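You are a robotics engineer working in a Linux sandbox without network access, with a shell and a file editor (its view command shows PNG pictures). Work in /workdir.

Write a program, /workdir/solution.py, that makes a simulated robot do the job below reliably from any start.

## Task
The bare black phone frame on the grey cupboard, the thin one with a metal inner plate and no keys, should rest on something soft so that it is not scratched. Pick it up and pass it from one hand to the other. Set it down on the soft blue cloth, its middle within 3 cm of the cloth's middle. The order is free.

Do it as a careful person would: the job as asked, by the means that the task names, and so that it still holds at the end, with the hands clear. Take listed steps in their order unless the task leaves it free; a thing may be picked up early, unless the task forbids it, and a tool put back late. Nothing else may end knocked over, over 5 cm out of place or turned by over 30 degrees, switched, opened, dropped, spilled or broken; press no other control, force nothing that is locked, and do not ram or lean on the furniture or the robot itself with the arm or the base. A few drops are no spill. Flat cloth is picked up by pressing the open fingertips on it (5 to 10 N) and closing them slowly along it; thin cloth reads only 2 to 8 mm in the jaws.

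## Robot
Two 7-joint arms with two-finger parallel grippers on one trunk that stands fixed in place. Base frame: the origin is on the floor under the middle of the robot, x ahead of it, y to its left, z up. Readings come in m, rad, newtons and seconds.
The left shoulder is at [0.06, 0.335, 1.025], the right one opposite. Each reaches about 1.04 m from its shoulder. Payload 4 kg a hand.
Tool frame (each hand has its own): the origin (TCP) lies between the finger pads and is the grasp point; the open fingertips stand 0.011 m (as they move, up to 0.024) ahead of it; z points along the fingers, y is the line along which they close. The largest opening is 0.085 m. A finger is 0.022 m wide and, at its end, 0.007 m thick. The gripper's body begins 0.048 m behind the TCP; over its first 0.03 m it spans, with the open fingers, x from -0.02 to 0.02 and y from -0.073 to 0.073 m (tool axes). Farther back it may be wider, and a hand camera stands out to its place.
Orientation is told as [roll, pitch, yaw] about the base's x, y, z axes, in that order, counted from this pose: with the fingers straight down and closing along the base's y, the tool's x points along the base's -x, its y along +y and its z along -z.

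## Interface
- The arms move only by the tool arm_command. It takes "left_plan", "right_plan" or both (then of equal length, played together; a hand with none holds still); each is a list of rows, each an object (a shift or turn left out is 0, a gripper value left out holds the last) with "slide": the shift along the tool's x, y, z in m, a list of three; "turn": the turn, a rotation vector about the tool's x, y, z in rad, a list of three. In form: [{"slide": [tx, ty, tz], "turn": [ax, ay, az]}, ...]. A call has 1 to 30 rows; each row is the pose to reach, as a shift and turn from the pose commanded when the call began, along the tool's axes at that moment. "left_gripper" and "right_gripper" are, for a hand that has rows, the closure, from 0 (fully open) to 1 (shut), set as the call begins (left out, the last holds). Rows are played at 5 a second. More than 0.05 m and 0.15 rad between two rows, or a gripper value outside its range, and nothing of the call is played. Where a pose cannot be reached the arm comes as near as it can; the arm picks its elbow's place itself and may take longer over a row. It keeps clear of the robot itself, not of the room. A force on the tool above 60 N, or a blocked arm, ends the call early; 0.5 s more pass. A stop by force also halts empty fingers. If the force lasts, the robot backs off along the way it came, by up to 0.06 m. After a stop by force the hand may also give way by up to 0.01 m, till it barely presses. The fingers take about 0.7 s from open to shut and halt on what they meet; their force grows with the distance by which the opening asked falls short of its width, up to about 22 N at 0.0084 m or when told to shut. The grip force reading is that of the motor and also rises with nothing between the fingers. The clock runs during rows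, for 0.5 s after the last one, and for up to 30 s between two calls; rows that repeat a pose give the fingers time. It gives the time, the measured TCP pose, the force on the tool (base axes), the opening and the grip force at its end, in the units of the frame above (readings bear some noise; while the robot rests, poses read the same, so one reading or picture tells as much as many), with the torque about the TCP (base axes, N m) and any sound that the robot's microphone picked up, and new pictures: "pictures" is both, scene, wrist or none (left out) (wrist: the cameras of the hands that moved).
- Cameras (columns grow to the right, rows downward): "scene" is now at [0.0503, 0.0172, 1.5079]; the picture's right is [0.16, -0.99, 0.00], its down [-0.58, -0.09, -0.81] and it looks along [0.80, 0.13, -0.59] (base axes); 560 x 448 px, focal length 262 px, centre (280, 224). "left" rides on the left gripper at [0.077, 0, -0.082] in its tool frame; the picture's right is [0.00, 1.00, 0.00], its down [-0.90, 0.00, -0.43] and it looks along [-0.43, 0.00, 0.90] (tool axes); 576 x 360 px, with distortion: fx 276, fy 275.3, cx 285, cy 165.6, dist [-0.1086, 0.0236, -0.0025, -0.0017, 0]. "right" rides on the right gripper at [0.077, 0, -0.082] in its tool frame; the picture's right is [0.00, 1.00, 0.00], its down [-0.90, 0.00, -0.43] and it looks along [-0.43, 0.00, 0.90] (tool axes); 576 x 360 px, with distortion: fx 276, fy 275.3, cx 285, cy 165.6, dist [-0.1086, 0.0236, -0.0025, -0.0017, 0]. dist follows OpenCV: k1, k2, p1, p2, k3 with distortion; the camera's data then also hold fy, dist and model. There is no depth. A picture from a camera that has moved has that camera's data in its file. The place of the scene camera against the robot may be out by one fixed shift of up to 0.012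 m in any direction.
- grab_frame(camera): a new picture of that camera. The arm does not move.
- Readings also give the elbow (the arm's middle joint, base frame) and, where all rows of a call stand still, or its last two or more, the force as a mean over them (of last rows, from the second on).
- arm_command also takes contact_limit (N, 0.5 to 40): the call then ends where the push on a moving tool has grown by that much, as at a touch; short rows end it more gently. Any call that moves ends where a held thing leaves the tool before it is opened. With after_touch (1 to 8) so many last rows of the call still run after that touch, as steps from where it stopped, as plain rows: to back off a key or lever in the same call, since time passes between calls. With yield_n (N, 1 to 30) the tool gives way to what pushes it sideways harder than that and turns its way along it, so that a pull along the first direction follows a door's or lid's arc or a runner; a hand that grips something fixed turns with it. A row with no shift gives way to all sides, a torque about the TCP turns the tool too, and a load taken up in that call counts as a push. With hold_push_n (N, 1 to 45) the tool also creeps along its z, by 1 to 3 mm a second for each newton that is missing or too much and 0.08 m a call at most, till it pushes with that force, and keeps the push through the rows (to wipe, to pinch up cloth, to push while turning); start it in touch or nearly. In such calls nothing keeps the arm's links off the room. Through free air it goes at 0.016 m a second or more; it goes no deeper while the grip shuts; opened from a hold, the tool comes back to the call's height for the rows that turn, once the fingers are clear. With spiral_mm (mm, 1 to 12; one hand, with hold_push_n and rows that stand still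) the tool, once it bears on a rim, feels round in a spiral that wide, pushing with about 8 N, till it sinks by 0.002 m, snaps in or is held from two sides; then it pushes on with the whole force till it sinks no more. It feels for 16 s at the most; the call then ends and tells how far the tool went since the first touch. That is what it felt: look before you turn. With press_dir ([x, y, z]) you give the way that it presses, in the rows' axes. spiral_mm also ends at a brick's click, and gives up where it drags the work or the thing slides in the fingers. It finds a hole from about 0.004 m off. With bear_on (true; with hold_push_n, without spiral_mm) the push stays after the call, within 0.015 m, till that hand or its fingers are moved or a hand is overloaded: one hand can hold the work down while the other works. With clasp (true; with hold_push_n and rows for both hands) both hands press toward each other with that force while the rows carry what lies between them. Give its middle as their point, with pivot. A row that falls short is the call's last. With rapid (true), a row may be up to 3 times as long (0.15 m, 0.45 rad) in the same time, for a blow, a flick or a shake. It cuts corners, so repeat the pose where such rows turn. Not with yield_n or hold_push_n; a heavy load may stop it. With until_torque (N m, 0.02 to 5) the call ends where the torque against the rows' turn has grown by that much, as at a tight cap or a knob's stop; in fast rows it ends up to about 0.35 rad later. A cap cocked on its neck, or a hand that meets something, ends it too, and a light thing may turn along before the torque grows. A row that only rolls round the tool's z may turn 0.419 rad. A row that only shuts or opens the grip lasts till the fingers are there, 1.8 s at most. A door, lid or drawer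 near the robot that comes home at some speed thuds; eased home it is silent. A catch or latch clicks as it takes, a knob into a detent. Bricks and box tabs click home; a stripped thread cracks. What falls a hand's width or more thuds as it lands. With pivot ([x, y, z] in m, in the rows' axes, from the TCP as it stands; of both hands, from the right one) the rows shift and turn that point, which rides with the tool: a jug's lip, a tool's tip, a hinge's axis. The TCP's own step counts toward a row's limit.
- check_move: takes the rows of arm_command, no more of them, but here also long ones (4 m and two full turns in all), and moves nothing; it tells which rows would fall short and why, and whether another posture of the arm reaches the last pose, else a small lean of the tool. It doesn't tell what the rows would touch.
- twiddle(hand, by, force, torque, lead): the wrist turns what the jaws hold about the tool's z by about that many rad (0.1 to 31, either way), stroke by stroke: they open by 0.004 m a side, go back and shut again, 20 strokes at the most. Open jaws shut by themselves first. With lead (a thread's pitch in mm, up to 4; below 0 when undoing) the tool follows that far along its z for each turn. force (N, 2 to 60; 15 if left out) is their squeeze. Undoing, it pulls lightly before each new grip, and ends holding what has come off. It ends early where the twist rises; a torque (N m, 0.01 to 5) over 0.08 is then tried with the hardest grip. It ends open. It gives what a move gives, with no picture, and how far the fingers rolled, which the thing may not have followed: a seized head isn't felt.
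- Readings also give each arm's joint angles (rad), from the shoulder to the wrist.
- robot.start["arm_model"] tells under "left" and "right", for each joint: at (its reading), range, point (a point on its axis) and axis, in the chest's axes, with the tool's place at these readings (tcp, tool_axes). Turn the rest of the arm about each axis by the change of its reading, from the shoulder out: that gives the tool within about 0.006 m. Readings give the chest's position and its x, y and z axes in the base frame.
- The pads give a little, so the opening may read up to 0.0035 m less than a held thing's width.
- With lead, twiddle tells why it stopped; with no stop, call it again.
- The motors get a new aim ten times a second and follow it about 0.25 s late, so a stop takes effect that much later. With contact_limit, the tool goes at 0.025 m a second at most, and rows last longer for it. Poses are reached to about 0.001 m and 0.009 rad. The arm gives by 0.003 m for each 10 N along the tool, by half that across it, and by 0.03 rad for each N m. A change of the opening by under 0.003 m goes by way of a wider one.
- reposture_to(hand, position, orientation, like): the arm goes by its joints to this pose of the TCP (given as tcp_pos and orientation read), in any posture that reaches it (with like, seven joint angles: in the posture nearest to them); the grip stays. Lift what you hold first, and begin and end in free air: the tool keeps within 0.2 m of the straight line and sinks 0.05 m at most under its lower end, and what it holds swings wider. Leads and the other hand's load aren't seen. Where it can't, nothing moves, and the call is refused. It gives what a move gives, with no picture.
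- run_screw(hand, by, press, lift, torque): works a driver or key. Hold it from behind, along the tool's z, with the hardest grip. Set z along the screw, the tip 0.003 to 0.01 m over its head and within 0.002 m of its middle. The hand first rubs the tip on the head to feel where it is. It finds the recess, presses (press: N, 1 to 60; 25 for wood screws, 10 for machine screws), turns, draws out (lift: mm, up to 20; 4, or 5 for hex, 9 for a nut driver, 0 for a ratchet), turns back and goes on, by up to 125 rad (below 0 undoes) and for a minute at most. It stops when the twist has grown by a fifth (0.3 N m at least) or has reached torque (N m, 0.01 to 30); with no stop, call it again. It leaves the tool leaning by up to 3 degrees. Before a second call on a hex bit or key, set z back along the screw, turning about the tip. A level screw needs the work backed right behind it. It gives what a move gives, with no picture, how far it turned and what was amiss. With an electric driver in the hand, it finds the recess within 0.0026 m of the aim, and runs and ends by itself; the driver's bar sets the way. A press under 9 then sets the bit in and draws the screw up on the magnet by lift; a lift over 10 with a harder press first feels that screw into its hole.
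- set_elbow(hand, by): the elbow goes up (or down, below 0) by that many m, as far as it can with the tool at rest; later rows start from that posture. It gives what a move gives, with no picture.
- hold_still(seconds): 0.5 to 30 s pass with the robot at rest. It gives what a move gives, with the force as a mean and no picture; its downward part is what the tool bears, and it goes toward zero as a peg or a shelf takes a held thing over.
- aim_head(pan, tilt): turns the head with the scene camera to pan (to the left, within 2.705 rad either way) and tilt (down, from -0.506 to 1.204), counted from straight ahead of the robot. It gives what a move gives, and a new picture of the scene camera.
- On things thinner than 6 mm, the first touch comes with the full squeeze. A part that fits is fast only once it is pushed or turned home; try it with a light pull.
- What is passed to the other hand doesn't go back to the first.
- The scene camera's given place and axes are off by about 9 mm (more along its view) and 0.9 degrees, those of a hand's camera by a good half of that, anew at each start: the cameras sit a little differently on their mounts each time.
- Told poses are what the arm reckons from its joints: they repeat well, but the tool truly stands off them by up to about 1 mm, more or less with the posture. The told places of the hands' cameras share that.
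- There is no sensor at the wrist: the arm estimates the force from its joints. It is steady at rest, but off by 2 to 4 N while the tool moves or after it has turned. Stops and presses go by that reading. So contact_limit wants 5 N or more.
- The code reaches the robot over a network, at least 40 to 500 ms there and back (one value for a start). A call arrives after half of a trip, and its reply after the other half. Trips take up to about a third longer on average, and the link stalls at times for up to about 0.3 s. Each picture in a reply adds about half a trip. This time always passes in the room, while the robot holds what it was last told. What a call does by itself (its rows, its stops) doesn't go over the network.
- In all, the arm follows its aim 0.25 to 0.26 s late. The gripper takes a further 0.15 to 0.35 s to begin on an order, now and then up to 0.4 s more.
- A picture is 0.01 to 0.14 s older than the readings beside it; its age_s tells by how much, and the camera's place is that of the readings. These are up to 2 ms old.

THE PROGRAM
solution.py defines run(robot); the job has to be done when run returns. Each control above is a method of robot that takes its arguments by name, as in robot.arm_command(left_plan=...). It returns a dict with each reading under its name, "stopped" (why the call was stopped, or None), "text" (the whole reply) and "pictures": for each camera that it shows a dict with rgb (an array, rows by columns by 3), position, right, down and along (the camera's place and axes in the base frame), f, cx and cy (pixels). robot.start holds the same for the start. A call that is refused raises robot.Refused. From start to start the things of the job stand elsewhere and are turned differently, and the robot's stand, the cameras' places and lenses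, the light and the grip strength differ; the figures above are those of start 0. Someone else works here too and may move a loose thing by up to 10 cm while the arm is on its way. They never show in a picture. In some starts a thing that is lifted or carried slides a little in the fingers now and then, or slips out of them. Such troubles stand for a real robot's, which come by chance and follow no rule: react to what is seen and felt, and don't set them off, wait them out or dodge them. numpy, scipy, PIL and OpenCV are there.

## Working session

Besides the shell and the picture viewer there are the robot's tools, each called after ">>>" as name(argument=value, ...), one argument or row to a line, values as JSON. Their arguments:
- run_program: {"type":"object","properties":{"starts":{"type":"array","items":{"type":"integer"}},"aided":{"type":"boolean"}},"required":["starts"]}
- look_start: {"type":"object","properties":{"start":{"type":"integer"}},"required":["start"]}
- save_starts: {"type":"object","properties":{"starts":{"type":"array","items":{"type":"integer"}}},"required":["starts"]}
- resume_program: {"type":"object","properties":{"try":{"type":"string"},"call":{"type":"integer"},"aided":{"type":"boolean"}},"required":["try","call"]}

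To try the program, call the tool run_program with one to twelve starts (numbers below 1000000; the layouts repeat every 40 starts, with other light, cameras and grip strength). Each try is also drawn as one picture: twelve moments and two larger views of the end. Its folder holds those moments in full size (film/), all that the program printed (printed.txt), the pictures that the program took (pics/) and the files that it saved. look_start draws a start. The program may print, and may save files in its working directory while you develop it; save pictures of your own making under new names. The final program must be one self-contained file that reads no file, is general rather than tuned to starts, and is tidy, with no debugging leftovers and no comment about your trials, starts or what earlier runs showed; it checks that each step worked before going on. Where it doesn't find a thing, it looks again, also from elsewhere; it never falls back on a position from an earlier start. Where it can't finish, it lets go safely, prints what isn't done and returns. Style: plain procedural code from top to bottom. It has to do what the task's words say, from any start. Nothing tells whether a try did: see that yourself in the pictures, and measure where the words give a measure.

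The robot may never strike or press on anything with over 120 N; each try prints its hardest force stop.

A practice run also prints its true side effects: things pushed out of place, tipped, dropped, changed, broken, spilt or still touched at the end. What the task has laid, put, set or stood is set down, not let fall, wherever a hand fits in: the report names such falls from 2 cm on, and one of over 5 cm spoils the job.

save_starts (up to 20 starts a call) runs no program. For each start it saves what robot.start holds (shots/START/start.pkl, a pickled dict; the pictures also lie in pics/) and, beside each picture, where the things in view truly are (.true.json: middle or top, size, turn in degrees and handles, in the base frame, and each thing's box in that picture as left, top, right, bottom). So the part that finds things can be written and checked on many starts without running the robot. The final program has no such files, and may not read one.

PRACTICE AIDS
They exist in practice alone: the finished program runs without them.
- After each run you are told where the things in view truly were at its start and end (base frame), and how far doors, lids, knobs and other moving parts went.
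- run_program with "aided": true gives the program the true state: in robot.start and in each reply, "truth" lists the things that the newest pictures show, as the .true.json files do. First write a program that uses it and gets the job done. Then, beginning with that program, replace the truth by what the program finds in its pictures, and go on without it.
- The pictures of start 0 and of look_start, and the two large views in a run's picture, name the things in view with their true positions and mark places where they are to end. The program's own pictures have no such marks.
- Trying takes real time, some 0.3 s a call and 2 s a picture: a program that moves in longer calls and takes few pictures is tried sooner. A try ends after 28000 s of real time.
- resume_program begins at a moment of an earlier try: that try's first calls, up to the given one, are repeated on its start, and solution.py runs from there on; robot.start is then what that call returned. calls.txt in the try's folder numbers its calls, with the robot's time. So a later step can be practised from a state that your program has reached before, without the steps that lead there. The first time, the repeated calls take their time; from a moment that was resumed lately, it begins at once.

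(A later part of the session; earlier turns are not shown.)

View /workdir/pics/sheet0.png

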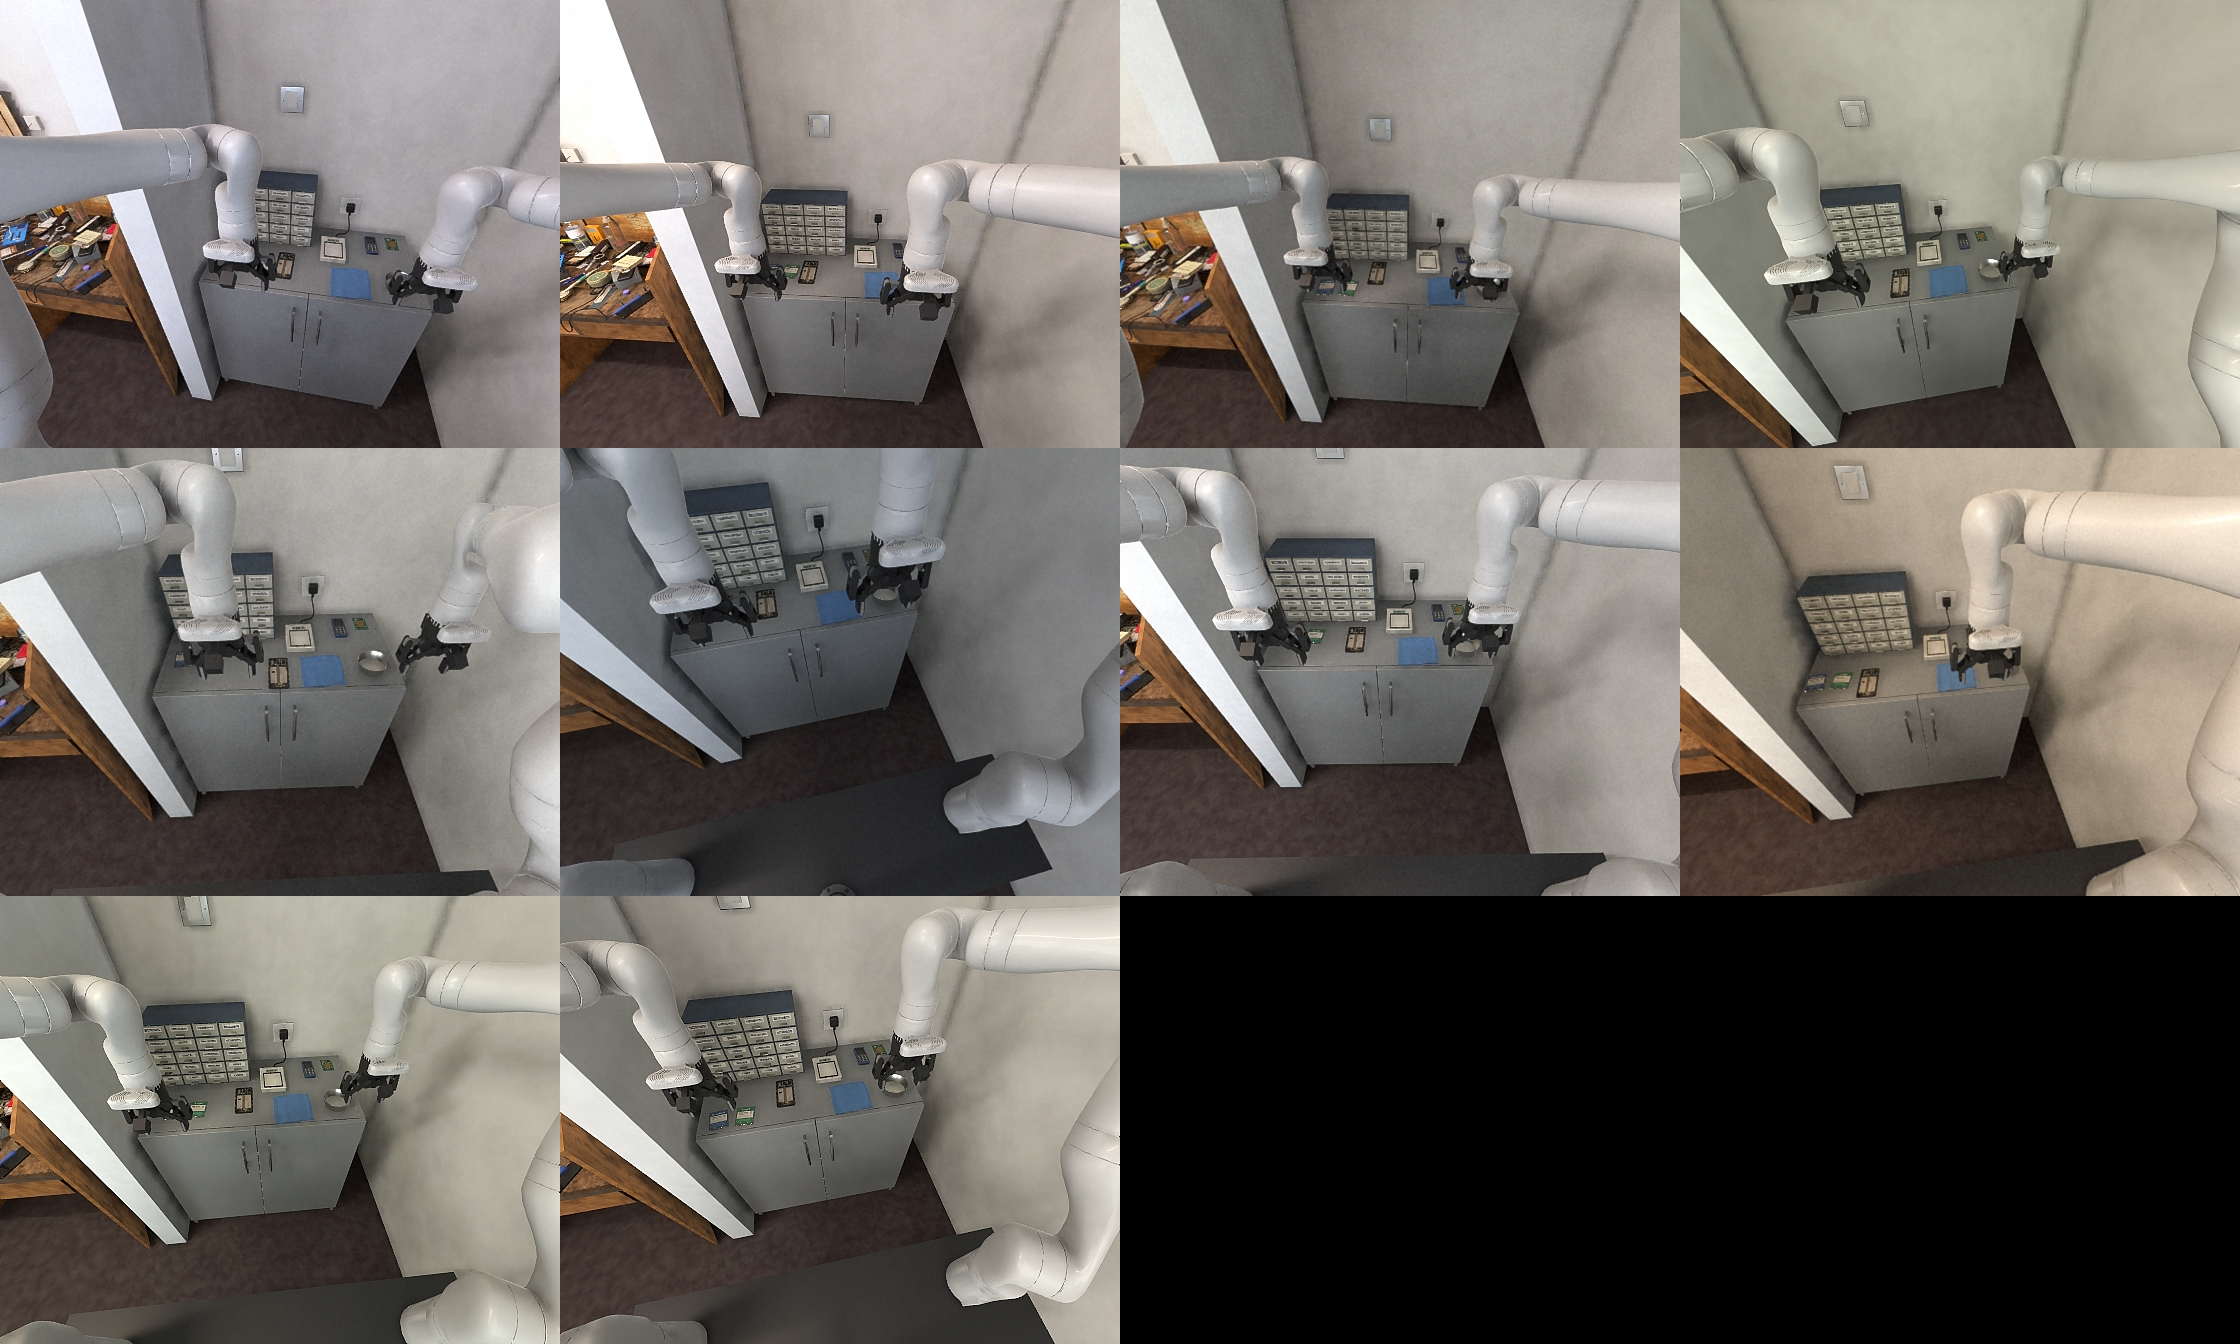

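```bash
cd /workdir && python3 -c "
from PIL import Image
import json
W=Image.new('RGB',(576*3,360*4))
for i,s in enumerate([0,8,9,15,16,27,29,31,36,34,2,4]):
    W.paste(Image.open(f'/workdir/shots/{s}/pics/000_left.png'),((i%3)*576,(i//3)*360))
W.save('pics/l.png')
im=Image.open('shots/7/pics/000_scene.png').crop((100,100,380,280)).resize((1400,900),Image.LANCZOS); im.save('pics/z.png')
for s in [9,15,16,27,31]:
    T={}
    for c in ['scene','left','right']:
        for t in json.load(open(f'shots/{s}/pics/000_{c}.true.json'))['things']:
            T.setdefault(t['name'],t)
    for t in T.values(): print(s,t)
" | cut -c1-260
```

```text
9 {'name': 'phone frame', 'centre': [0.745, 0.065, 0.803], 'size': [0.068, 0.14, 0.006], 'yaw': -90.0, 'tilt': 0, 'foot_top_z': [0.8, 0.806], 'box': [216, 183, 236, 212]}
9 {'name': 'wiping cloth', 'centre': [0.674, -0.173, 0.803], 'corners': [[0.743, -0.24, 0.803], [0.737, -0.102, 0.803], [0.6, -0.104, 0.805], [0.606, -0.241, 0.803]], 'top_z': 0.806, 'own_corners': [[0.6, -0.104, 0.805], [0.606, -0.241, 0.803], [0.743, -0.24, 
9 {'name': 'flat battery', 'centre': [0.659, 0.21, 0.802], 'size': [0.064, 0.081, 0.004], 'yaw': -94.0, 'tilt': 0, 'foot_top_z': [0.8, 0.804], 'box': [174, 210, 196, 230]}
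9 {'name': 'new battery', 'centre': [0.659, 0.3, 0.802], 'size': [0.064, 0.081, 0.004], 'yaw': -84.0, 'tilt': 0, 'foot_top_z': [0.8, 0.804], 'box': [149, 213, 169, 235]}
9 {'name': 'steel dish', 'centre': [0.68, -0.34, 0.818], 'size': [0.1, 0.1, 0.035], 'yaw': -90.0, 'tilt': 0, 'foot_top_z': [0.8, 0.835], 'box': [322, 178, 348, 202]}
9 {'name': 'sim trays drawer', 'centre': [0.919, 0.204, 1.026], 'handles': [[0.839, 0.204, 1.025]], 'moves': 'slides', 'axis': [-1.0, 0.0, 0.0], 'now': 0.0, 'shut_open': [0.0, 0.113], 'box': [151, 122, 183, 138]}
9 {'name': 'ports drawer', 'centre': [0.919, 0.204, 0.974], 'handles': [[0.839, 0.204, 0.973]], 'moves': 'slides', 'axis': [-1.0, 0.0, 0.0], 'now': 0.0, 'shut_open': [0.0, 0.113], 'box': [158, 136, 187, 151]}
9 {'name': 'screws drawer', 'centre': [0.919, 0.293, 1.026], 'handles': [[0.839, 0.293, 1.025]], 'moves': 'slides', 'axis': [-1.0, 0.0, 0.0], 'now': 0.0, 'shut_open': [0.0, 0.113], 'box': [124, 125, 155, 141]}
9 {'name': 'cameras drawer', 'centre': [0.919, 0.293, 0.974], 'handles': [[0.839, 0.293, 0.973]], 'moves': 'slides', 'axis': [-1.0, 0.0, 0.0], 'now': -0.0, 'shut_open': [0.0, 0.113], 'box': [133, 139, 161, 154]}
9 {'name': 'speakers drawer', 'centre': [0.919, 0.115, 1.026], 'handles': [[0.839, 0.115, 1.025]], 'moves': 'slides', 'axis': [-1.0, 0.0, 0.0], 'now': -0.0, 'shut_open': [0.0, 0.113], 'box': [180, 118, 209, 135]}
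9 {'name': 'mics drawer', 'centre': [0.919, 0.204, 0.922], 'handles': [[0.839, 0.204, 0.921]], 'moves': 'slides', 'axis': [-1.0, 0.0, 0.0], 'now': 0.0, 'shut_open': [0.0, 0.113], 'box': [164, 149, 192, 163]}
9 {'name': 'flex strips drawer', 'centre': [0.919, 0.115, 0.974], 'handles': [[0.839, 0.115, 0.973]], 'moves': 'slides', 'axis': [-1.0, 0.0, 0.0], 'now': 0.0, 'shut_open': [0.0, 0.113], 'box': [185, 133, 213, 148]}
9 {'name': 'keys drawer', 'centre': [0.919, 0.293, 0.922], 'handles': [[0.839, 0.293, 0.921]], 'moves': 'slides', 'axis': [-1.0, 0.0, 0.0], 'now': 0.0, 'shut_open': [0.0, 0.113], 'box': [141, 152, 167, 166]}
9 {'name': 'antennas drawer', 'centre': [0.919, 0.115, 0.922], 'handles': [[0.839, 0.115, 0.921]], 'moves': 'slides', 'axis': [-1.0, 0.0, 0.0], 'now': -0.0, 'shut_open': [0.0, 0.113], 'box': [190, 146, 216, 160]}
9 {'name': 'fuses drawer', 'centre': [0.919, 0.204, 0.87], 'handles': [[0.839, 0.204, 0.869]], 'moves': 'slides', 'axis': [-1.0, 0.0, 0.0], 'now': 0.0, 'shut_open': [0.0, 0.113], 'box': [169, 161, 196, 175]}
9 {'name': 'battery charger', 'centre': [0.84, -0.11, 0.813], 'size': [0.1, 0.14, 0.026], 'yaw': -90.0, 'tilt': 0, 'foot_top_z': [0.8, 0.826], 'box': [252, 159, 282, 188]}
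15 {'name': 'phone frame', 'centre': [0.746, 0.138, 0.803], 'size': [0.068, 0.14, 0.006], 'yaw': -90.0, 'tilt': 0, 'foot_top_z': [0.8, 0.806], 'box': [203, 163, 222, 192]}
15 {'name': 'wiping cloth', 'centre': [0.674, -0.123, 0.803], 'corners': [[0.743, -0.19, 0.803], [0.737, -0.052, 0.803], [0.6, -0.054, 0.805], [0.606, -0.191, 0.803]], 'top_z': 0.806, 'own_corners': [[0.6, -0.054, 0.805], [0.606, -0.191, 0.803], [0.743, -0.19,
15 {'name': 'steel dish', 'centre': [0.68, -0.29, 0.818], 'size': [0.1, 0.1, 0.035], 'yaw': -90.0, 'tilt': 0, 'foot_top_z': [0.8, 0.835], 'box': [318, 163, 345, 186]}
15 {'name': 'flat battery', 'centre': [0.7, 0.217, 0.802], 'size': [0.064, 0.081, 0.004], 'yaw': -94.0, 'tilt': 0, 'foot_top_z': [0.8, 0.804], 'box': [179, 180, 201, 198]}
15 {'name': 'new battery', 'centre': [0.7, 0.307, 0.802], 'size': [0.064, 0.081, 0.004], 'yaw': -84.0, 'tilt': 0, 'foot_top_z': [0.8, 0.804], 'box': [154, 185, 174, 201]}
15 {'name': 'battery charger', 'centre': [0.84, -0.06, 0.813], 'size': [0.1, 0.14, 0.026], 'yaw': -90.0, 'tilt': 0, 'foot_top_z': [0.8, 0.826], 'box': [250, 140, 278, 169]}
15 {'name': 'sim trays drawer', 'centre': [0.919, 0.254, 1.026], 'handles': [[0.839, 0.254, 1.025]], 'moves': 'slides', 'axis': [-1.0, 0.0, 0.0], 'now': 0.0, 'shut_open': [0.0, 0.113], 'box': [143, 95, 175, 111]}
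15 {'name': 'ports drawer', 'centre': [0.919, 0.254, 0.974], 'handles': [[0.839, 0.254, 0.973]], 'moves': 'slides', 'axis': [-1.0, 0.0, 0.0], 'now': 0.0, 'shut_open': [0.0, 0.113], 'box': [150, 111, 181, 126]}
15 {'name': 'speakers drawer', 'centre': [0.919, 0.165, 1.026], 'handles': [[0.839, 0.165, 1.025]], 'moves': 'slides', 'axis': [-1.0, 0.0, 0.0], 'now': -0.0, 'shut_open': [0.0, 0.113], 'box': [172, 92, 203, 109]}
15 {'name': 'mics drawer', 'centre': [0.919, 0.254, 0.922], 'handles': [[0.839, 0.254, 0.921]], 'moves': 'slides', 'axis': [-1.0, 0.0, 0.0], 'now': 0.0, 'shut_open': [0.0, 0.113], 'box': [157, 125, 185, 139]}
15 {'name': 'flex strips drawer', 'centre': [0.919, 0.165, 0.974], 'handles': [[0.839, 0.165, 0.973]], 'moves': 'slides', 'axis': [-1.0, 0.0, 0.0], 'now': 0.0, 'shut_open': [0.0, 0.113], 'box': [178, 108, 207, 124]}
15 {'name': 'blue keypad phone', 'centre': [0.9, -0.22, 0.806], 'size': [0.048, 0.112, 0.013], 'yaw': -90.0, 'tilt': 0, 'foot_top_z': [0.8, 0.813], 'box': [293, 132, 309, 152]}
15 {'name': 'screws drawer', 'centre': [0.919, 0.343, 1.026], 'handles': [[0.839, 0.343, 1.025]], 'moves': 'slides', 'axis': [-1.0, 0.0, 0.0], 'now': 0.0, 'shut_open': [0.0, 0.113], 'box': [114, 97, 147, 114]}
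15 {'name': 'cameras drawer', 'centre': [0.919, 0.343, 0.974], 'handles': [[0.839, 0.343, 0.973]], 'moves': 'slides', 'axis': [-1.0, 0.0, 0.0], 'now': -0.0, 'shut_open': [0.0, 0.113], 'box': [123, 113, 154, 128]}
15 {'name': 'antennas drawer', 'centre': [0.919, 0.165, 0.922], 'handles': [[0.839, 0.165, 0.921]], 'moves': 'slides', 'axis': [-1.0, 0.0, 0.0], 'now': -0.0, 'shut_open': [0.0, 0.113], 'box': [183, 123, 211, 137]}
16 {'name': 'phone frame', 'centre': [0.672, -0.024, 0.803], 'size': [0.068, 0.14, 0.006], 'yaw': -90.0, 'tilt': 0, 'foot_top_z': [0.8, 0.806], 'box': [282, 255, 299, 282]}
16 {'name': 'wiping cloth', 'centre': [0.674, -0.173, 0.803], 'corners': [[0.743, -0.24, 0.803], [0.737, -0.102, 0.803], [0.6, -0.104, 0.805], [0.606, -0.241, 0.803]], 'top_z': 0.806, 'own_corners': [[0.6, -0.104, 0.805], [0.606, -0.241, 0.803], [0.743, -0.24,
16 {'name': 'flat battery', 'centre': [0.7, 0.173, 0.802], 'size': [0.064, 0.081, 0.004], 'yaw': -94.0, 'tilt': 0, 'foot_top_z': [0.8, 0.804], 'box': [235, 255, 254, 270]}
16 {'name': 'new battery', 'centre': [0.7, 0.263, 0.802], 'size': [0.064, 0.081, 0.004], 'yaw': -84.0, 'tilt': 0, 'foot_top_z': [0.8, 0.804], 'box': [215, 255, 232, 270]}
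16 {'name': 'steel dish', 'centre': [0.68, -0.34, 0.818], 'size': [0.1, 0.1, 0.035], 'yaw': -90.0, 'tilt': 0, 'foot_top_z': [0.8, 0.835], 'box': [355, 252, 381, 275]}
16 {'name': 'speakers drawer', 'centre': [0.919, 0.115, 1.026], 'handles': [[0.839, 0.115, 1.025]], 'moves': 'slides', 'axis': [-1.0, 0.0, 0.0], 'now': -0.0, 'shut_open': [0.0, 0.113], 'box': [247, 193, 267, 203]}
16 {'name': 'flex strips drawer', 'centre': [0.919, 0.115, 0.974], 'handles': [[0.839, 0.115, 0.973]], 'moves': 'slides', 'axis': [-1.0, 0.0, 0.0], 'now': 0.0, 'shut_open': [0.0, 0.113], 'box': [248, 203, 268, 213]}
16 {'name': 'sim trays drawer', 'centre': [0.919, 0.204, 1.026], 'handles': [[0.839, 0.204, 1.025]], 'moves': 'slides', 'axis': [-1.0, 0.0, 0.0], 'now': 0.0, 'shut_open': [0.0, 0.113], 'box': [235, 193, 247, 203]}
16 {'name': 'ports drawer', 'centre': [0.919, 0.204, 0.974], 'handles': [[0.839, 0.204, 0.973]], 'moves': 'slides', 'axis': [-1.0, 0.0, 0.0], 'now': 0.0, 'shut_open': [0.0, 0.113], 'box': [237, 203, 248, 213]}
16 {'name': 'antennas drawer', 'centre': [0.919, 0.115, 0.922], 'handles': [[0.839, 0.115, 0.921]], 'moves': 'slides', 'axis': [-1.0, 0.0, 0.0], 'now': -0.0, 'shut_open': [0.0, 0.113], 'box': [249, 213, 269, 223]}
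16 {'name': 'mics drawer', 'centre': [0.919, 0.204, 0.922], 'handles': [[0.839, 0.204, 0.921]], 'moves': 'slides', 'axis': [-1.0, 0.0, 0.0], 'now': 0.0, 'shut_open': [0.0, 0.113], 'box': [239, 213, 249, 223]}
16 {'name': 'buzzers drawer', 'centre': [0.919, 0.026, 1.026], 'handles': [[0.839, 0.026, 1.025]], 'moves': 'slides', 'axis': [-1.0, 0.0, 0.0], 'now': 0.0, 'shut_open': [0.0, 0.113], 'box': [268, 193, 288, 203]}
16 {'name': 'shields drawer', 'centre': [0.919, 0.026, 0.974], 'handles': [[0.839, 0.026, 0.973]], 'moves': 'slides', 'axis': [-1.0, 0.0, 0.0], 'now': -0.0, 'shut_open': [0.0, 0.113], 'box': [269, 203, 288, 213]}
16 {'name': 'lenses drawer', 'centre': [0.919, 0.115, 0.87], 'handles': [[0.839, 0.115, 0.869]], 'moves': 'slides', 'axis': [-1.0, 0.0, 0.0], 'now': -0.0, 'shut_open': [0.0, 0.113], 'box': [251, 223, 269, 232]}
16 {'name': 'fuses drawer', 'centre': [0.919, 0.204, 0.87], 'handles': [[0.839, 0.204, 0.869]], 'moves': 'slides', 'axis': [-1.0, 0.0, 0.0], 'now': 0.0, 'shut_open': [0.0, 0.113], 'box': [241, 223, 250, 232]}
16 {'name': 'sockets drawer', 'centre': [0.919, 0.026, 0.922], 'handles': [[0.839, 0.026, 0.921]], 'moves': 'slides', 'axis': [-1.0, 0.0, 0.0], 'now': -0.0, 'shut_open': [0.0, 0.113], 'box': [269, 213, 288, 223]}
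27 {'name': 'phone frame', 'centre': [0.713, 0.228, 0.803], 'size': [0.068, 0.14, 0.006], 'yaw': -90.0, 'tilt': 0, 'foot_top_z': [0.8, 0.806], 'box': [273, 209, 299, 236]}
27 {'name': 'wiping cloth', 'centre': [0.674, -0.073, 0.803], 'corners': [[0.743, -0.14, 0.803], [0.737, -0.002, 0.803], [0.6, -0.004, 0.805], [0.606, -0.141, 0.803]], 'top_z': 0.806, 'own_corners': [[0.6, -0.004, 0.805], [0.606, -0.141, 0.803], [0.743, -0.14,
27 {'name': 'steel dish', 'centre': [0.68, -0.24, 0.818], 'size': [0.1, 0.1, 0.035], 'yaw': -90.0, 'tilt': 0, 'foot_top_z': [0.8, 0.835], 'box': [400, 240, 434, 268]}
27 {'name': 'flat battery', 'centre': [0.758, 0.31, 0.802], 'size': [0.064, 0.081, 0.004], 'yaw': -94.0, 'tilt': 0, 'foot_top_z': [0.8, 0.804], 'box': [260, 203, 281, 219]}
27 {'name': 'new battery', 'centre': [0.758, 0.4, 0.802], 'size': [0.064, 0.081, 0.004], 'yaw': -84.0, 'tilt': 0, 'foot_top_z': [0.8, 0.804], 'box': [241, 199, 260, 214]}
27 {'name': 'battery charger', 'centre': [0.84, -0.01, 0.813], 'size': [0.1, 0.14, 0.026], 'yaw': -90.0, 'tilt': 0, 'foot_top_z': [0.8, 0.826], 'box': [336, 198, 366, 228]}
27 {'name': 'blue keypad phone', 'centre': [0.9, -0.17, 0.806], 'size': [0.048, 0.112, 0.013], 'yaw': -90.0, 'tilt': 0, 'foot_top_z': [0.8, 0.813], 'box': [386, 202, 400, 223]}
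27 {'name': 'speakers drawer', 'centre': [0.919, 0.215, 1.026], 'handles': [[0.839, 0.215, 1.025]], 'moves': 'slides', 'axis': [-1.0, 0.0, 0.0], 'now': -0.0, 'shut_open': [0.0, 0.113], 'box': [290, 144, 314, 159]}
27 {'name': 'sim trays drawer', 'centre': [0.919, 0.304, 1.026], 'handles': [[0.839, 0.304, 1.025]], 'moves': 'slides', 'axis': [-1.0, 0.0, 0.0], 'now': 0.0, 'shut_open': [0.0, 0.113], 'box': [268, 140, 290, 155]}
31 {'name': 'phone frame', 'centre': [0.671, 0.136, 0.803], 'size': [0.068, 0.14, 0.006], 'yaw': -90.0, 'tilt': 0, 'foot_top_z': [0.8, 0.806], 'box': [252, 166, 278, 199]}
31 {'name': 'wiping cloth', 'centre': [0.674, -0.173, 0.803], 'corners': [[0.743, -0.24, 0.803], [0.737, -0.102, 0.803], [0.6, -0.104, 0.805], [0.606, -0.241, 0.803]], 'top_z': 0.806, 'own_corners': [[0.6, -0.104, 0.805], [0.606, -0.241, 0.803], [0.743, -0.24,
31 {'name': 'flat battery', 'centre': [0.732, 0.21, 0.802], 'size': [0.064, 0.081, 0.004], 'yaw': -94.0, 'tilt': 0, 'foot_top_z': [0.8, 0.804], 'box': [238, 159, 259, 177]}
31 {'name': 'new battery', 'centre': [0.732, 0.3, 0.802], 'size': [0.064, 0.081, 0.004], 'yaw': -84.0, 'tilt': 0, 'foot_top_z': [0.8, 0.804], 'box': [212, 158, 232, 174]}
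31 {'name': 'steel dish', 'centre': [0.68, -0.34, 0.818], 'size': [0.1, 0.1, 0.035], 'yaw': -90.0, 'tilt': 0, 'foot_top_z': [0.8, 0.835], 'box': [395, 173, 429, 201]}
31 {'name': 'ports drawer', 'centre': [0.919, 0.204, 0.974], 'handles': [[0.839, 0.204, 0.973]], 'moves': 'slides', 'axis': [-1.0, 0.0, 0.0], 'now': 0.0, 'shut_open': [0.0, 0.113], 'box': [236, 93, 263, 109]}
31 {'name': 'sim trays drawer', 'centre': [0.919, 0.204, 1.026], 'handles': [[0.839, 0.204, 1.025]], 'moves': 'slides', 'axis': [-1.0, 0.0, 0.0], 'now': 0.0, 'shut_open': [0.0, 0.113], 'box': [234, 76, 262, 93]}
31 {'name': 'cameras drawer', 'centre': [0.919, 0.293, 0.974], 'handles': [[0.839, 0.293, 0.973]], 'moves': 'slides', 'axis': [-1.0, 0.0, 0.0], 'now': -0.0, 'shut_open': [0.0, 0.113], 'box': [209, 92, 237, 107]}
31 {'name': 'mics drawer', 'centre': [0.919, 0.204, 0.922], 'handles': [[0.839, 0.204, 0.921]], 'moves': 'slides', 'axis': [-1.0, 0.0, 0.0], 'now': 0.0, 'shut_open': [0.0, 0.113], 'box': [238, 108, 264, 122]}
31 {'name': 'screws drawer', 'centre': [0.919, 0.293, 1.026], 'handles': [[0.839, 0.293, 1.025]], 'moves': 'slides', 'axis': [-1.0, 0.0, 0.0], 'now': 0.0, 'shut_open': [0.0, 0.113], 'box': [208, 75, 234, 92]}
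31 {'name': 'keys drawer', 'centre': [0.919, 0.293, 0.922], 'handles': [[0.839, 0.293, 0.921]], 'moves': 'slides', 'axis': [-1.0, 0.0, 0.0], 'now': 0.0, 'shut_open': [0.0, 0.113], 'box': [213, 107, 239, 121]}
31 {'name': 'battery charger', 'centre': [0.84, -0.11, 0.813], 'size': [0.1, 0.14, 0.026], 'yaw': -90.0, 'tilt': 0, 'foot_top_z': [0.8, 0.826], 'box': [324, 137, 353, 168]}
31 {'name': 'flex strips drawer', 'centre': [0.919, 0.115, 0.974], 'handles': [[0.839, 0.115, 0.973]], 'moves': 'slides', 'axis': [-1.0, 0.0, 0.0], 'now': 0.0, 'shut_open': [0.0, 0.113], 'box': [264, 95, 290, 110]}
31 {'name': 'fuses drawer', 'centre': [0.919, 0.204, 0.87], 'handles': [[0.839, 0.204, 0.869]], 'moves': 'slides', 'axis': [-1.0, 0.0, 0.0], 'now': 0.0, 'shut_open': [0.0, 0.113], 'box': [241, 122, 265, 135]}
31 {'name': 'speakers drawer', 'centre': [0.919, 0.115, 1.026], 'handles': [[0.839, 0.115, 1.025]], 'moves': 'slides', 'axis': [-1.0, 0.0, 0.0], 'now': -0.0, 'shut_open': [0.0, 0.113], 'box': [263, 78, 291, 95]}
31 {'name': 'antennas drawer', 'centre': [0.919, 0.115, 0.922], 'handles': [[0.839, 0.115, 0.921]], 'moves': 'slides', 'axis': [-1.0, 0.0, 0.0], 'now': -0.0, 'shut_open': [0.0, 0.113], 'box': [265, 110, 290, 124]}
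```

View /workdir/pics/l.png

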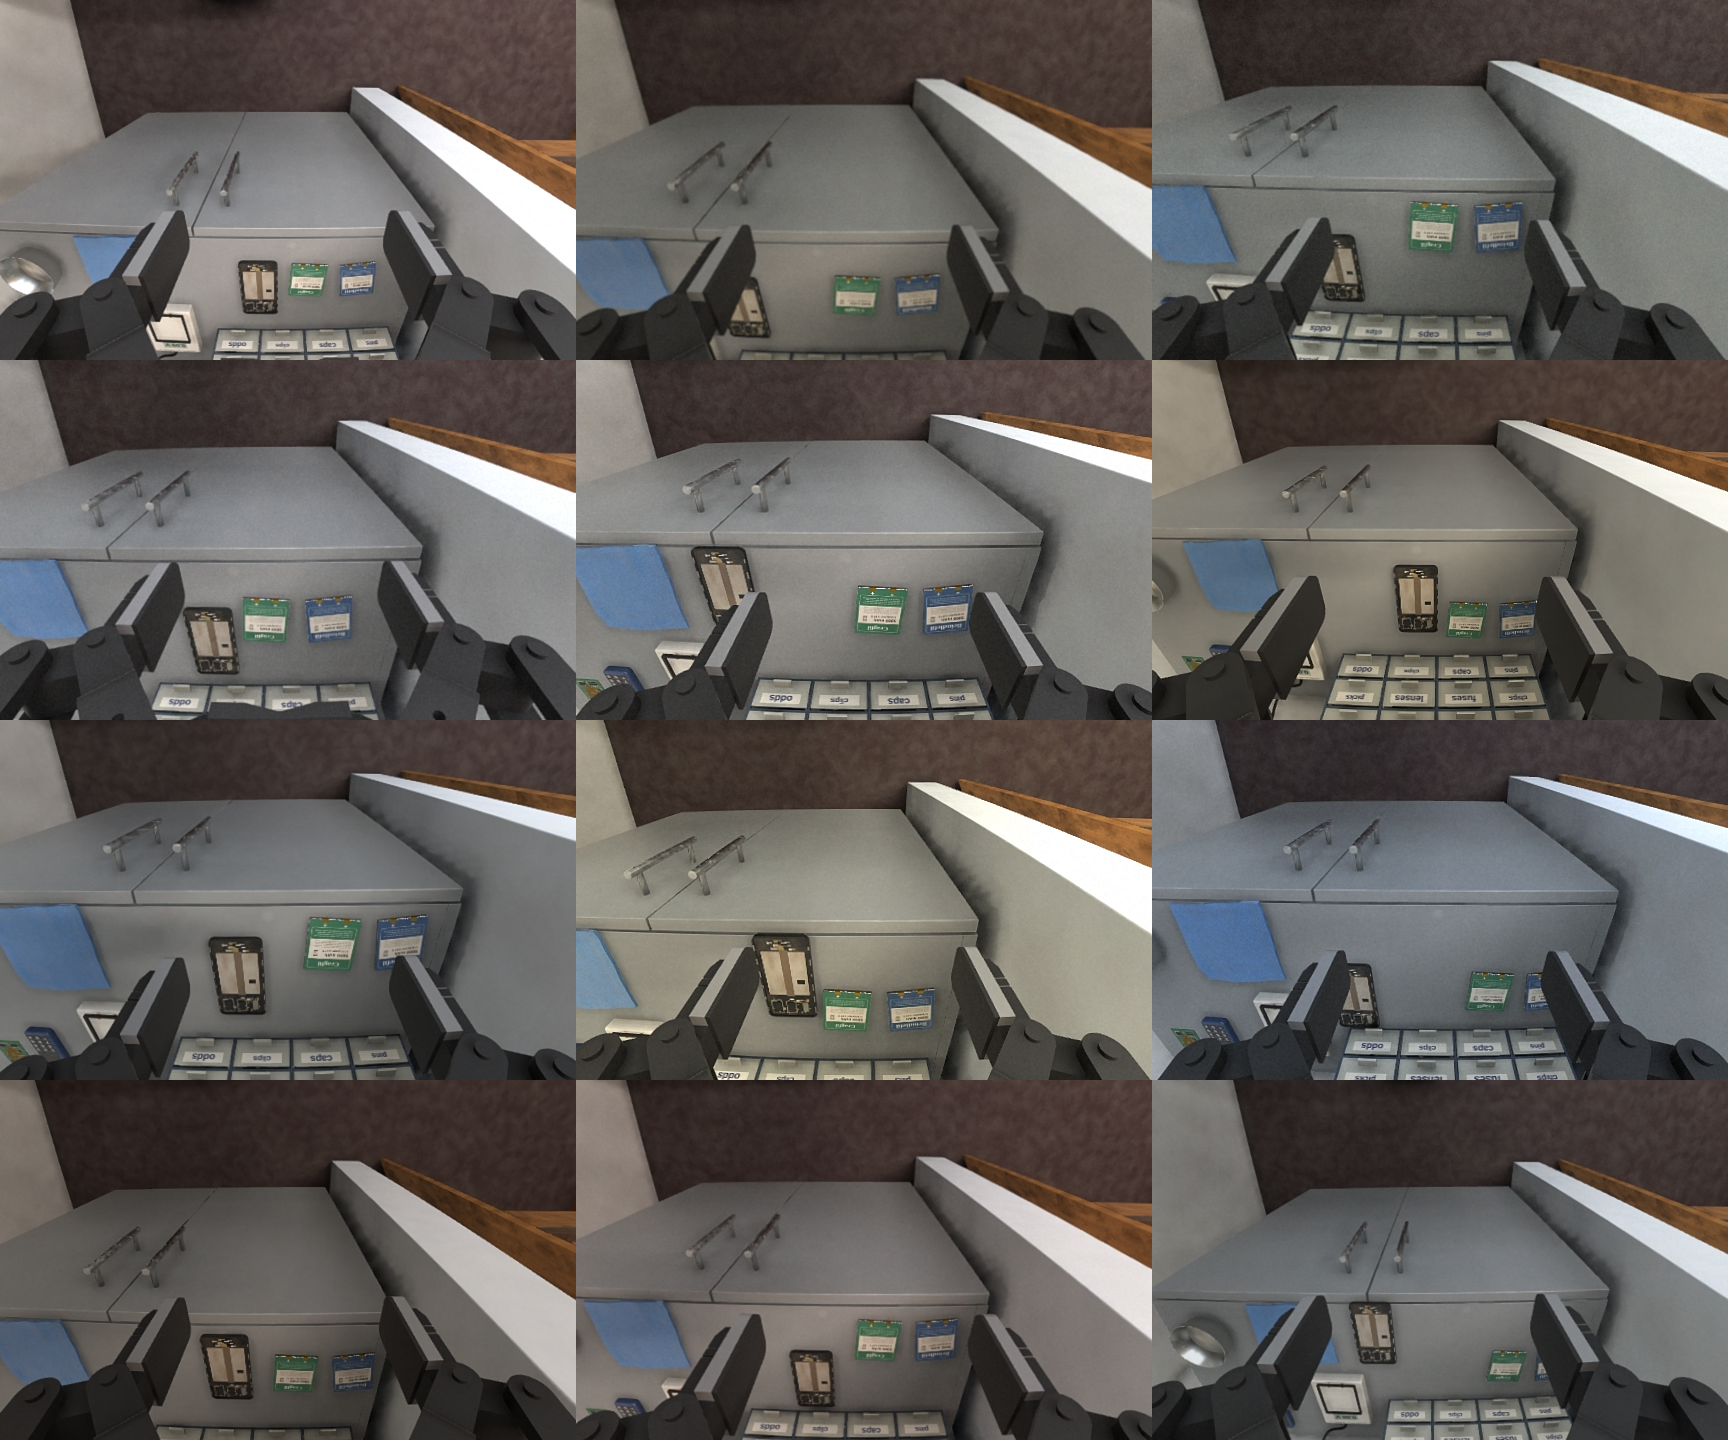

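View /workdir/pics/z.png

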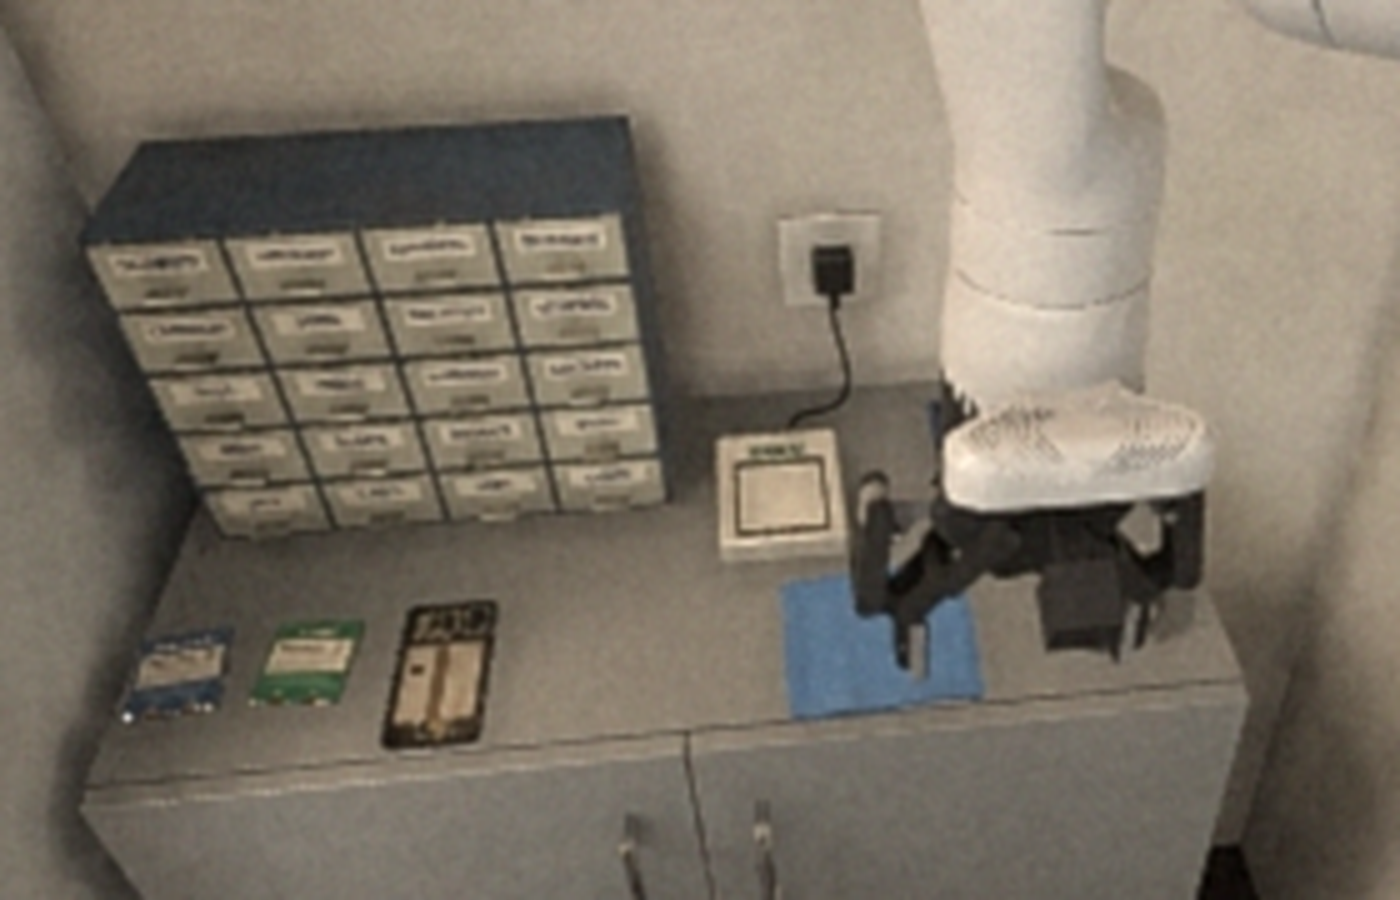

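```bash
mkdir -p /workdir/dev && cd /workdir/dev && cat > common.py <<'E'
import pickle,json,numpy as np,cv2
from scipy.spatial.transform import Rotation as Rot
def load(s): return pickle.load(open(f'/workdir/shots/{s}/start.pkl','rb'))
def truth(s):
    T={}
    for c in ['scene','left','right']:
        for t in json.load(open(f'/workdir/shots/{s}/pics/000_{c}.true.json'))['things']:
            T.setdefault(t['name'],t)
    return T
def project(p,P):
    P=np.asarray(P,float); d=P-np.asarray(p['position'])
    z=d@np.asarray(p['along']); x=d@np.asarray(p['right'])/z; y=d@np.asarray(p['down'])/z
    if p.get('dist') is not None:
        k1,k2,p1,p2,k3=p['dist']; r2=x*x+y*y; g=1+k1*r2+k2*r2*r2+k3*r2**3
        x,y=x*g+2*p1*x*y+p2*(r2+2*x*x), y*g+p1*(r2+2*y*y)+2*p2*x*y
    return np.stack([p['f']*x+p['cx'],p.get('fy',p['f'])*y+p['cy']],-1)
def ray(p,u,v):
    K=np.array([[p['f'],0,p['cx']],[0,p.get('fy',p['f']),p['cy']],[0,0,1]])
    x,y=cv2.undistortPoints(np.array([[[u,v]]],float),K,np.array(p.get('dist',np.zeros(5)),float))[0,0]
    return np.array(p['along'])+x*np.array(p['right'])+y*np.array(p['down'])
def hit(p,u,v,z):
    r=ray(p,u,v); return np.array(p['position'])+r*(z-p['position'][2])/r[2]
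E
python3 -c "
from common import *
d=load(0); p=d['pictures']['scene']
for n,(u,v,z) in dict(wallR1=(409,348,0),wallR2=(440,445,0),part1=(193,397,0),part2=(213,400,0),cupL=(202,279,.8),cupR=(432,313,.8),cupBR=(404,235,.8)).items(): print(n,hit(p,u,v,z).round(3))
p=d['pictures']['left']
for n,(u,v,z) in dict(part1=(352,88,0),part2=(378,88,0),wallR=(105,135,0),wallR2=(70,0,0)).items(): print(n,hit(p,u,v,z).round(3))
for s in range(40):
    T=truth(s); f=T['phone frame']['centre']; b=T.get('flat battery'); c=T['wiping cloth']['centre']
    print(s,'rel cloth',np.round(np.subtract(f,c)[:2],3), 'batt rel frame', b and np.round(np.subtract(b['centre'],f)[:2],3))
"
```

```text
wallR1 [ 0.994 -0.606  0.   ]
wallR2 [ 0.539 -0.638  0.   ]
part1 [0.544 0.549 0.   ]
part2 [0.548 0.443 0.   ]
cupL [0.643 0.395 0.8  ]
cupR [ 0.624 -0.373  0.8  ]
cupBR [ 1.024 -0.373  0.8  ]
part1 [0.544 0.442 0.   ]
part2 [0.542 0.551 0.   ]
wallR [ 0.742 -0.653  0.   ]
wallR2 [ 0.192 -0.656  0.   ]
0 rel cloth [0.048 0.246] batt rel frame [-0.022  0.087]
1 rel cloth [0.056 0.305] batt rel frame [-0.001  0.078]
2 rel cloth [0.086 0.28 ] batt rel frame [-0.092  0.103]
3 rel cloth [0.018 0.176] batt rel frame None
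4 rel cloth [-0.006  0.145] batt rel frame None
5 rel cloth [0.068 0.238] batt rel frame None
6 rel cloth [0.063 0.226] batt rel frame None
7 rel cloth [0.003 0.317] batt rel frame None
8 rel cloth [0.06 0.18] batt rel frame [-0.034  0.173]
9 rel cloth [0.071 0.238] batt rel frame [-0.086  0.145]
10 rel cloth [0.045 0.189] batt rel frame None
11 rel cloth [0.007 0.204] batt rel frame [0.019 0.13 ]
12 rel cloth [0.103 0.227] batt rel frame [-0.077  0.123]
13 rel cloth [-0.005  0.211] batt rel frame None
14 rel cloth [0.072 0.212] batt rel frame [-0.046  0.201]
15 rel cloth [0.072 0.261] batt rel frame [-0.046  0.079]
16 rel cloth [-0.002  0.149] batt rel frame [0.028 0.197]
17 rel cloth [0.    0.141] batt rel frame [0.064 0.242]
18 rel cloth [0.024 0.262] batt rel frame None
19 rel cloth [0.008 0.16 ] batt rel frame None
20 rel cloth [0.066 0.303] batt rel frame [0.034 0.079]
21 rel cloth [0.003 0.256] batt rel frame None
22 rel cloth [-0.005  0.245] batt rel frame None
23 rel cloth [0.062 0.208] batt rel frame None
24 rel cloth [0.103 0.265] batt rel frame [-0.032  0.117]
25 rel cloth [0.071 0.162] batt rel frame [-0.045  0.168]
26 rel cloth [0.004 0.157] batt rel frame None
27 rel cloth [0.039 0.301] batt rel frame [0.045 0.082]
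28 rel cloth [-0.004  0.191] batt rel frame [0.03  0.234]
29 rel cloth [0.043 0.262] batt rel frame [-0.056  0.121]
30 rel cloth [0.101 0.161] batt rel frame [-0.122  0.222]
31 rel cloth [-0.003  0.309] batt rel frame [0.061 0.074]
32 rel cloth [0.056 0.301] batt rel frame None
33 rel cloth [0.042 0.202] batt rel frame [-0.016  0.214]
34 rel cloth [0.014 0.306] batt rel frame [0.012 0.1  ]
35 rel cloth [0.054 0.205] batt rel frame [-0.028  0.126]
36 rel cloth [0.099 0.173] batt rel frame [-0.014  0.21 ]
37 rel cloth [-0.004  0.222] batt rel frame [0.03  0.114]
38 rel cloth [0.083 0.297] batt rel frame [0.022 0.086]
39 rel cloth [0.012 0.159] batt rel frame [0.084 0.224]
```

```bash
cd /workdir/dev && cat > kin.py <<'E'
from common import *
R0=np.diag([-1.,1,-1])
def rot(ax,a): return Rot.from_rotvec(np.array(ax,float)*a).as_matrix()
M=load(0)['arm_model']; CH=np.array([0,0,1.0246])
def fk(h,q):
    m=M[h]; R=np.eye(3); t=np.zeros(3); ax=[];pt=[]
    for a,p,q0,qi in zip(np.array(m['axis']),np.array(m['point']),m['at'],q):
        ax.append(R@a); pt.append(R@p+t+CH)
        r=rot(a/np.linalg.norm(a),qi-q0); t=t+R@(p-r@p); R=R@r
    return R@np.array(m['tcp'])+t+CH, R@np.array(m['tool_axes']).T, np.array(ax),np.array(pt)
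def ik(h,q,P,Rt,n=60):
    q=np.array(q,float)
    for i in range(n):
        p,R,ax,pt=fk(h,q)
        e=np.r_[P-p,Rot.from_matrix(Rt@R.T).as_rotvec()*.3]
        if np.linalg.norm(e)<1e-4: break
        J=np.r_[np.cross(ax,p-pt).T,ax.T*.3]
        q+=J.T@np.linalg.solve(J@J.T+1e-4*np.eye(6),e)
    return q,np.linalg.norm(e)
def follow(h,q,fn,n=30):
    for s in np.linspace(0,1,n+1)[1:]:
        q,e=ik(h,q,*fn(s))
    return q,e
def goto(h,q,P,Rt):
    p,R,_,_=fk(h,q); w=Rot.from_matrix(Rt@R.T).as_rotvec()
    return follow(h,q,lambda s:(p+(P-p)*s,Rot.from_rotvec(w*s).as_matrix()@R))
def tool(yaw,tilt): return rot([0,0,1],np.radians(yaw))@rot([0,1,0],-np.radians(tilt))@R0
if __name__=='__main__':
    np.set_printoptions(precision=2,suppress=True,linewidth=150)
    print(tool(0,30))
    q=M['left']['at']
    for P,t in [((.625,.136,.82),25),((.825,-.012,.82),30),((.825,-.012,.82),35),((.79,.18,.82),25)]:
        qq,e=goto('left',q,np.array(P),tool(0,t)); print('pick',P,t,qq,round(e,4),fk('left',qq)[3][3])
    for C in [(.674,-.073),(.674,-.173),(.774,-.073),(.774,-.173),(.774,0)]:
      for phi,beta in [(-20,20),(-35,20),(-35,10),(-50,20)]:
        F=rot([0,1,0],-np.radians(beta))@rot([0,0,1],np.radians(phi)); c=np.array([*C,.87])
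        PL=c+F@[-.045,0,.015]; RL=F@tool(0,30)
        PR=c+F@[.045,0,.015]; RR=F@tool(180,15)
        ql,e=goto('left',q,PL,RL)
        qr=np.array(M['right']['at']); qr[6]-=np.pi
        qr,e2=goto('right',qr,PR,RR)
        print(C,phi,beta,'L',ql,round(e,3),'R',qr,round(e2,3))
E
python3 kin.py
```

```text
[[-0.87  0.    0.5 ]
 [ 0.    1.    0.  ]
 [-0.5   0.   -0.87]]
pick (0.625, 0.136, 0.82) 25 [ 0.33  0.72 -0.14  1.73  0.76  0.38  2.06] 0.0 [0.32 0.25 1.34]
pick (0.825, -0.012, 0.82) 30 [ 0.44  1.24 -0.29  0.6   0.65  0.92  2.37] 0.0 [0.42 0.17 1.16]
pick (0.825, -0.012, 0.82) 35 [ 0.45  1.18 -0.22  0.77  0.73  0.75  2.23] 0.0 [0.41 0.16 1.18]
pick (0.79, 0.18, 0.82) 25 [ 0.1   1.   -0.31  1.13  0.58  0.67  2.53] 0.0 [0.41 0.3  1.25]
(0.674, -0.073) -20 20 L [0.83 0.77 0.08 1.75 1.92 0.39 0.93] 0.0 R [ 0.1   1.06 -0.77  0.79  0.65  1.34 -0.95] 0.0
(0.674, -0.073) -35 20 L [ 0.58  0.74 -0.14  1.79  2.22  0.34  1.04] 0.0 R [ 0.03  1.01 -0.75  0.94  0.57  1.19 -1.19] 0.0
(0.674, -0.073) -35 10 L [ 0.53  0.72 -0.14  1.64  1.01  0.2   2.24] 0.0 R [ 0.12  1.16 -0.74  0.54  0.52  1.53 -1.07] 0.0
(0.674, -0.073) -50 20 L [ 0.83  0.75  0.42  1.78  1.   -0.28  2.38] 0.0 R [-0.03  0.94 -0.7   1.09  0.5   1.03 -1.42] 0.0
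(0.674, -0.173) -20 20 L [0.91 0.89 0.01 1.45 1.44 0.49 1.39] 0.0 R [-0.11  1.01 -0.8   0.95  0.63  1.27 -0.85] 0.0
(0.674, -0.173) -35 20 L [0.87 0.84 0.1  1.53 1.58 0.25 1.49] 0.0 R [-0.17  0.96 -0.77  1.06  0.55  1.15 -1.06] 0.0
(0.674, -0.173) -35 10 L [ 0.62  0.85 -0.27  1.38  0.99  0.43  2.23] 0.0 R [-0.08  1.1  -0.76  0.71  0.51  1.47 -0.97] 0.0
(0.674, -0.173) -50 20 L [0.79 0.81 0.11 1.54 1.34 0.04 2.02] 0.0 R [-0.23  0.91 -0.74  1.18  0.48  1.01 -1.27] 0.0
(0.774, -0.073) -20 20 L [0.81 0.9  0.28 1.45 1.39 0.15 1.48] 0.0 R [ 0.39  1.35 -1.54 -0.19  1.51  1.67 -0.55] 0.092
(0.774, -0.073) -35 20 L [ 0.7   0.87  0.26  1.48  1.15 -0.04  2.03] 0.0 R [ 0.3   1.37 -1.   -0.09  0.89  1.66 -0.83] 0.017
(0.774, -0.073) -35 10 L [ 0.32  0.91 -0.38  1.29  0.82  0.4   2.64] 0.0 R [ 0.37  1.3  -2.27 -0.27  2.17  1.78 -0.72] 0.212
(0.774, -0.073) -50 20 L [ 0.31  0.89 -0.28  1.42  0.99  0.12  2.74] 0.0 R [ 0.13  1.22 -0.71  0.38  0.53  1.38 -1.2 ] 0.0
(0.774, -0.173) -20 20 L [ 0.76  1.02 -0.04  1.14  1.18  0.47  1.81] 0.0 R [ 0.2   1.36 -1.04 -0.08  0.98  1.71 -0.47] 0.018
(0.774, -0.173) -35 20 L [ 0.64  0.98 -0.11  1.21  1.15  0.31  2.14] 0.0 R [ 0.05  1.27 -0.75  0.23  0.59  1.54 -0.8 ] 0.0
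(0.774, -0.173) -35 10 L [ 0.49  1.03 -0.41  1.01  0.83  0.58  2.61] 0.0 R [ 0.25  1.3  -1.96 -0.31  1.88  1.75 -0.58] 0.074
(0.774, -0.173) -50 20 L [ 0.44  1.   -0.36  1.18  1.01  0.31  2.69] 0.0 R [-0.07  1.16 -0.73  0.56  0.51  1.32 -1.11] 0.0
(0.774, 0) -20 20 L [ 0.98  0.94  0.76  1.63  1.06 -0.25  1.65] 0.0 R [-0.03  1.7  -2.31  1.28  2.15  2.11 -1.31] 0.063
(0.774, 0) -35 20 L [ 0.65  0.82  0.35  1.62  0.95 -0.21  2.27] 0.0 R [ 0.38  1.36 -1.52 -0.04  1.43  1.62 -0.94] 0.066
(0.774, 0) -35 10 L [ 0.19  0.85 -0.39  1.43  0.79  0.29  2.74] 0.0 R [ 0.97  0.65 -2.41 -2.19  2.52  0.8  -0.13] 0.108
(0.774, 0) -50 20 L [ 0.16  0.84 -0.31  1.54  0.93  0.03  2.89] 0.0 R [ 0.32  1.34 -0.79  0.06  0.66  1.52 -1.21] 0.005
```

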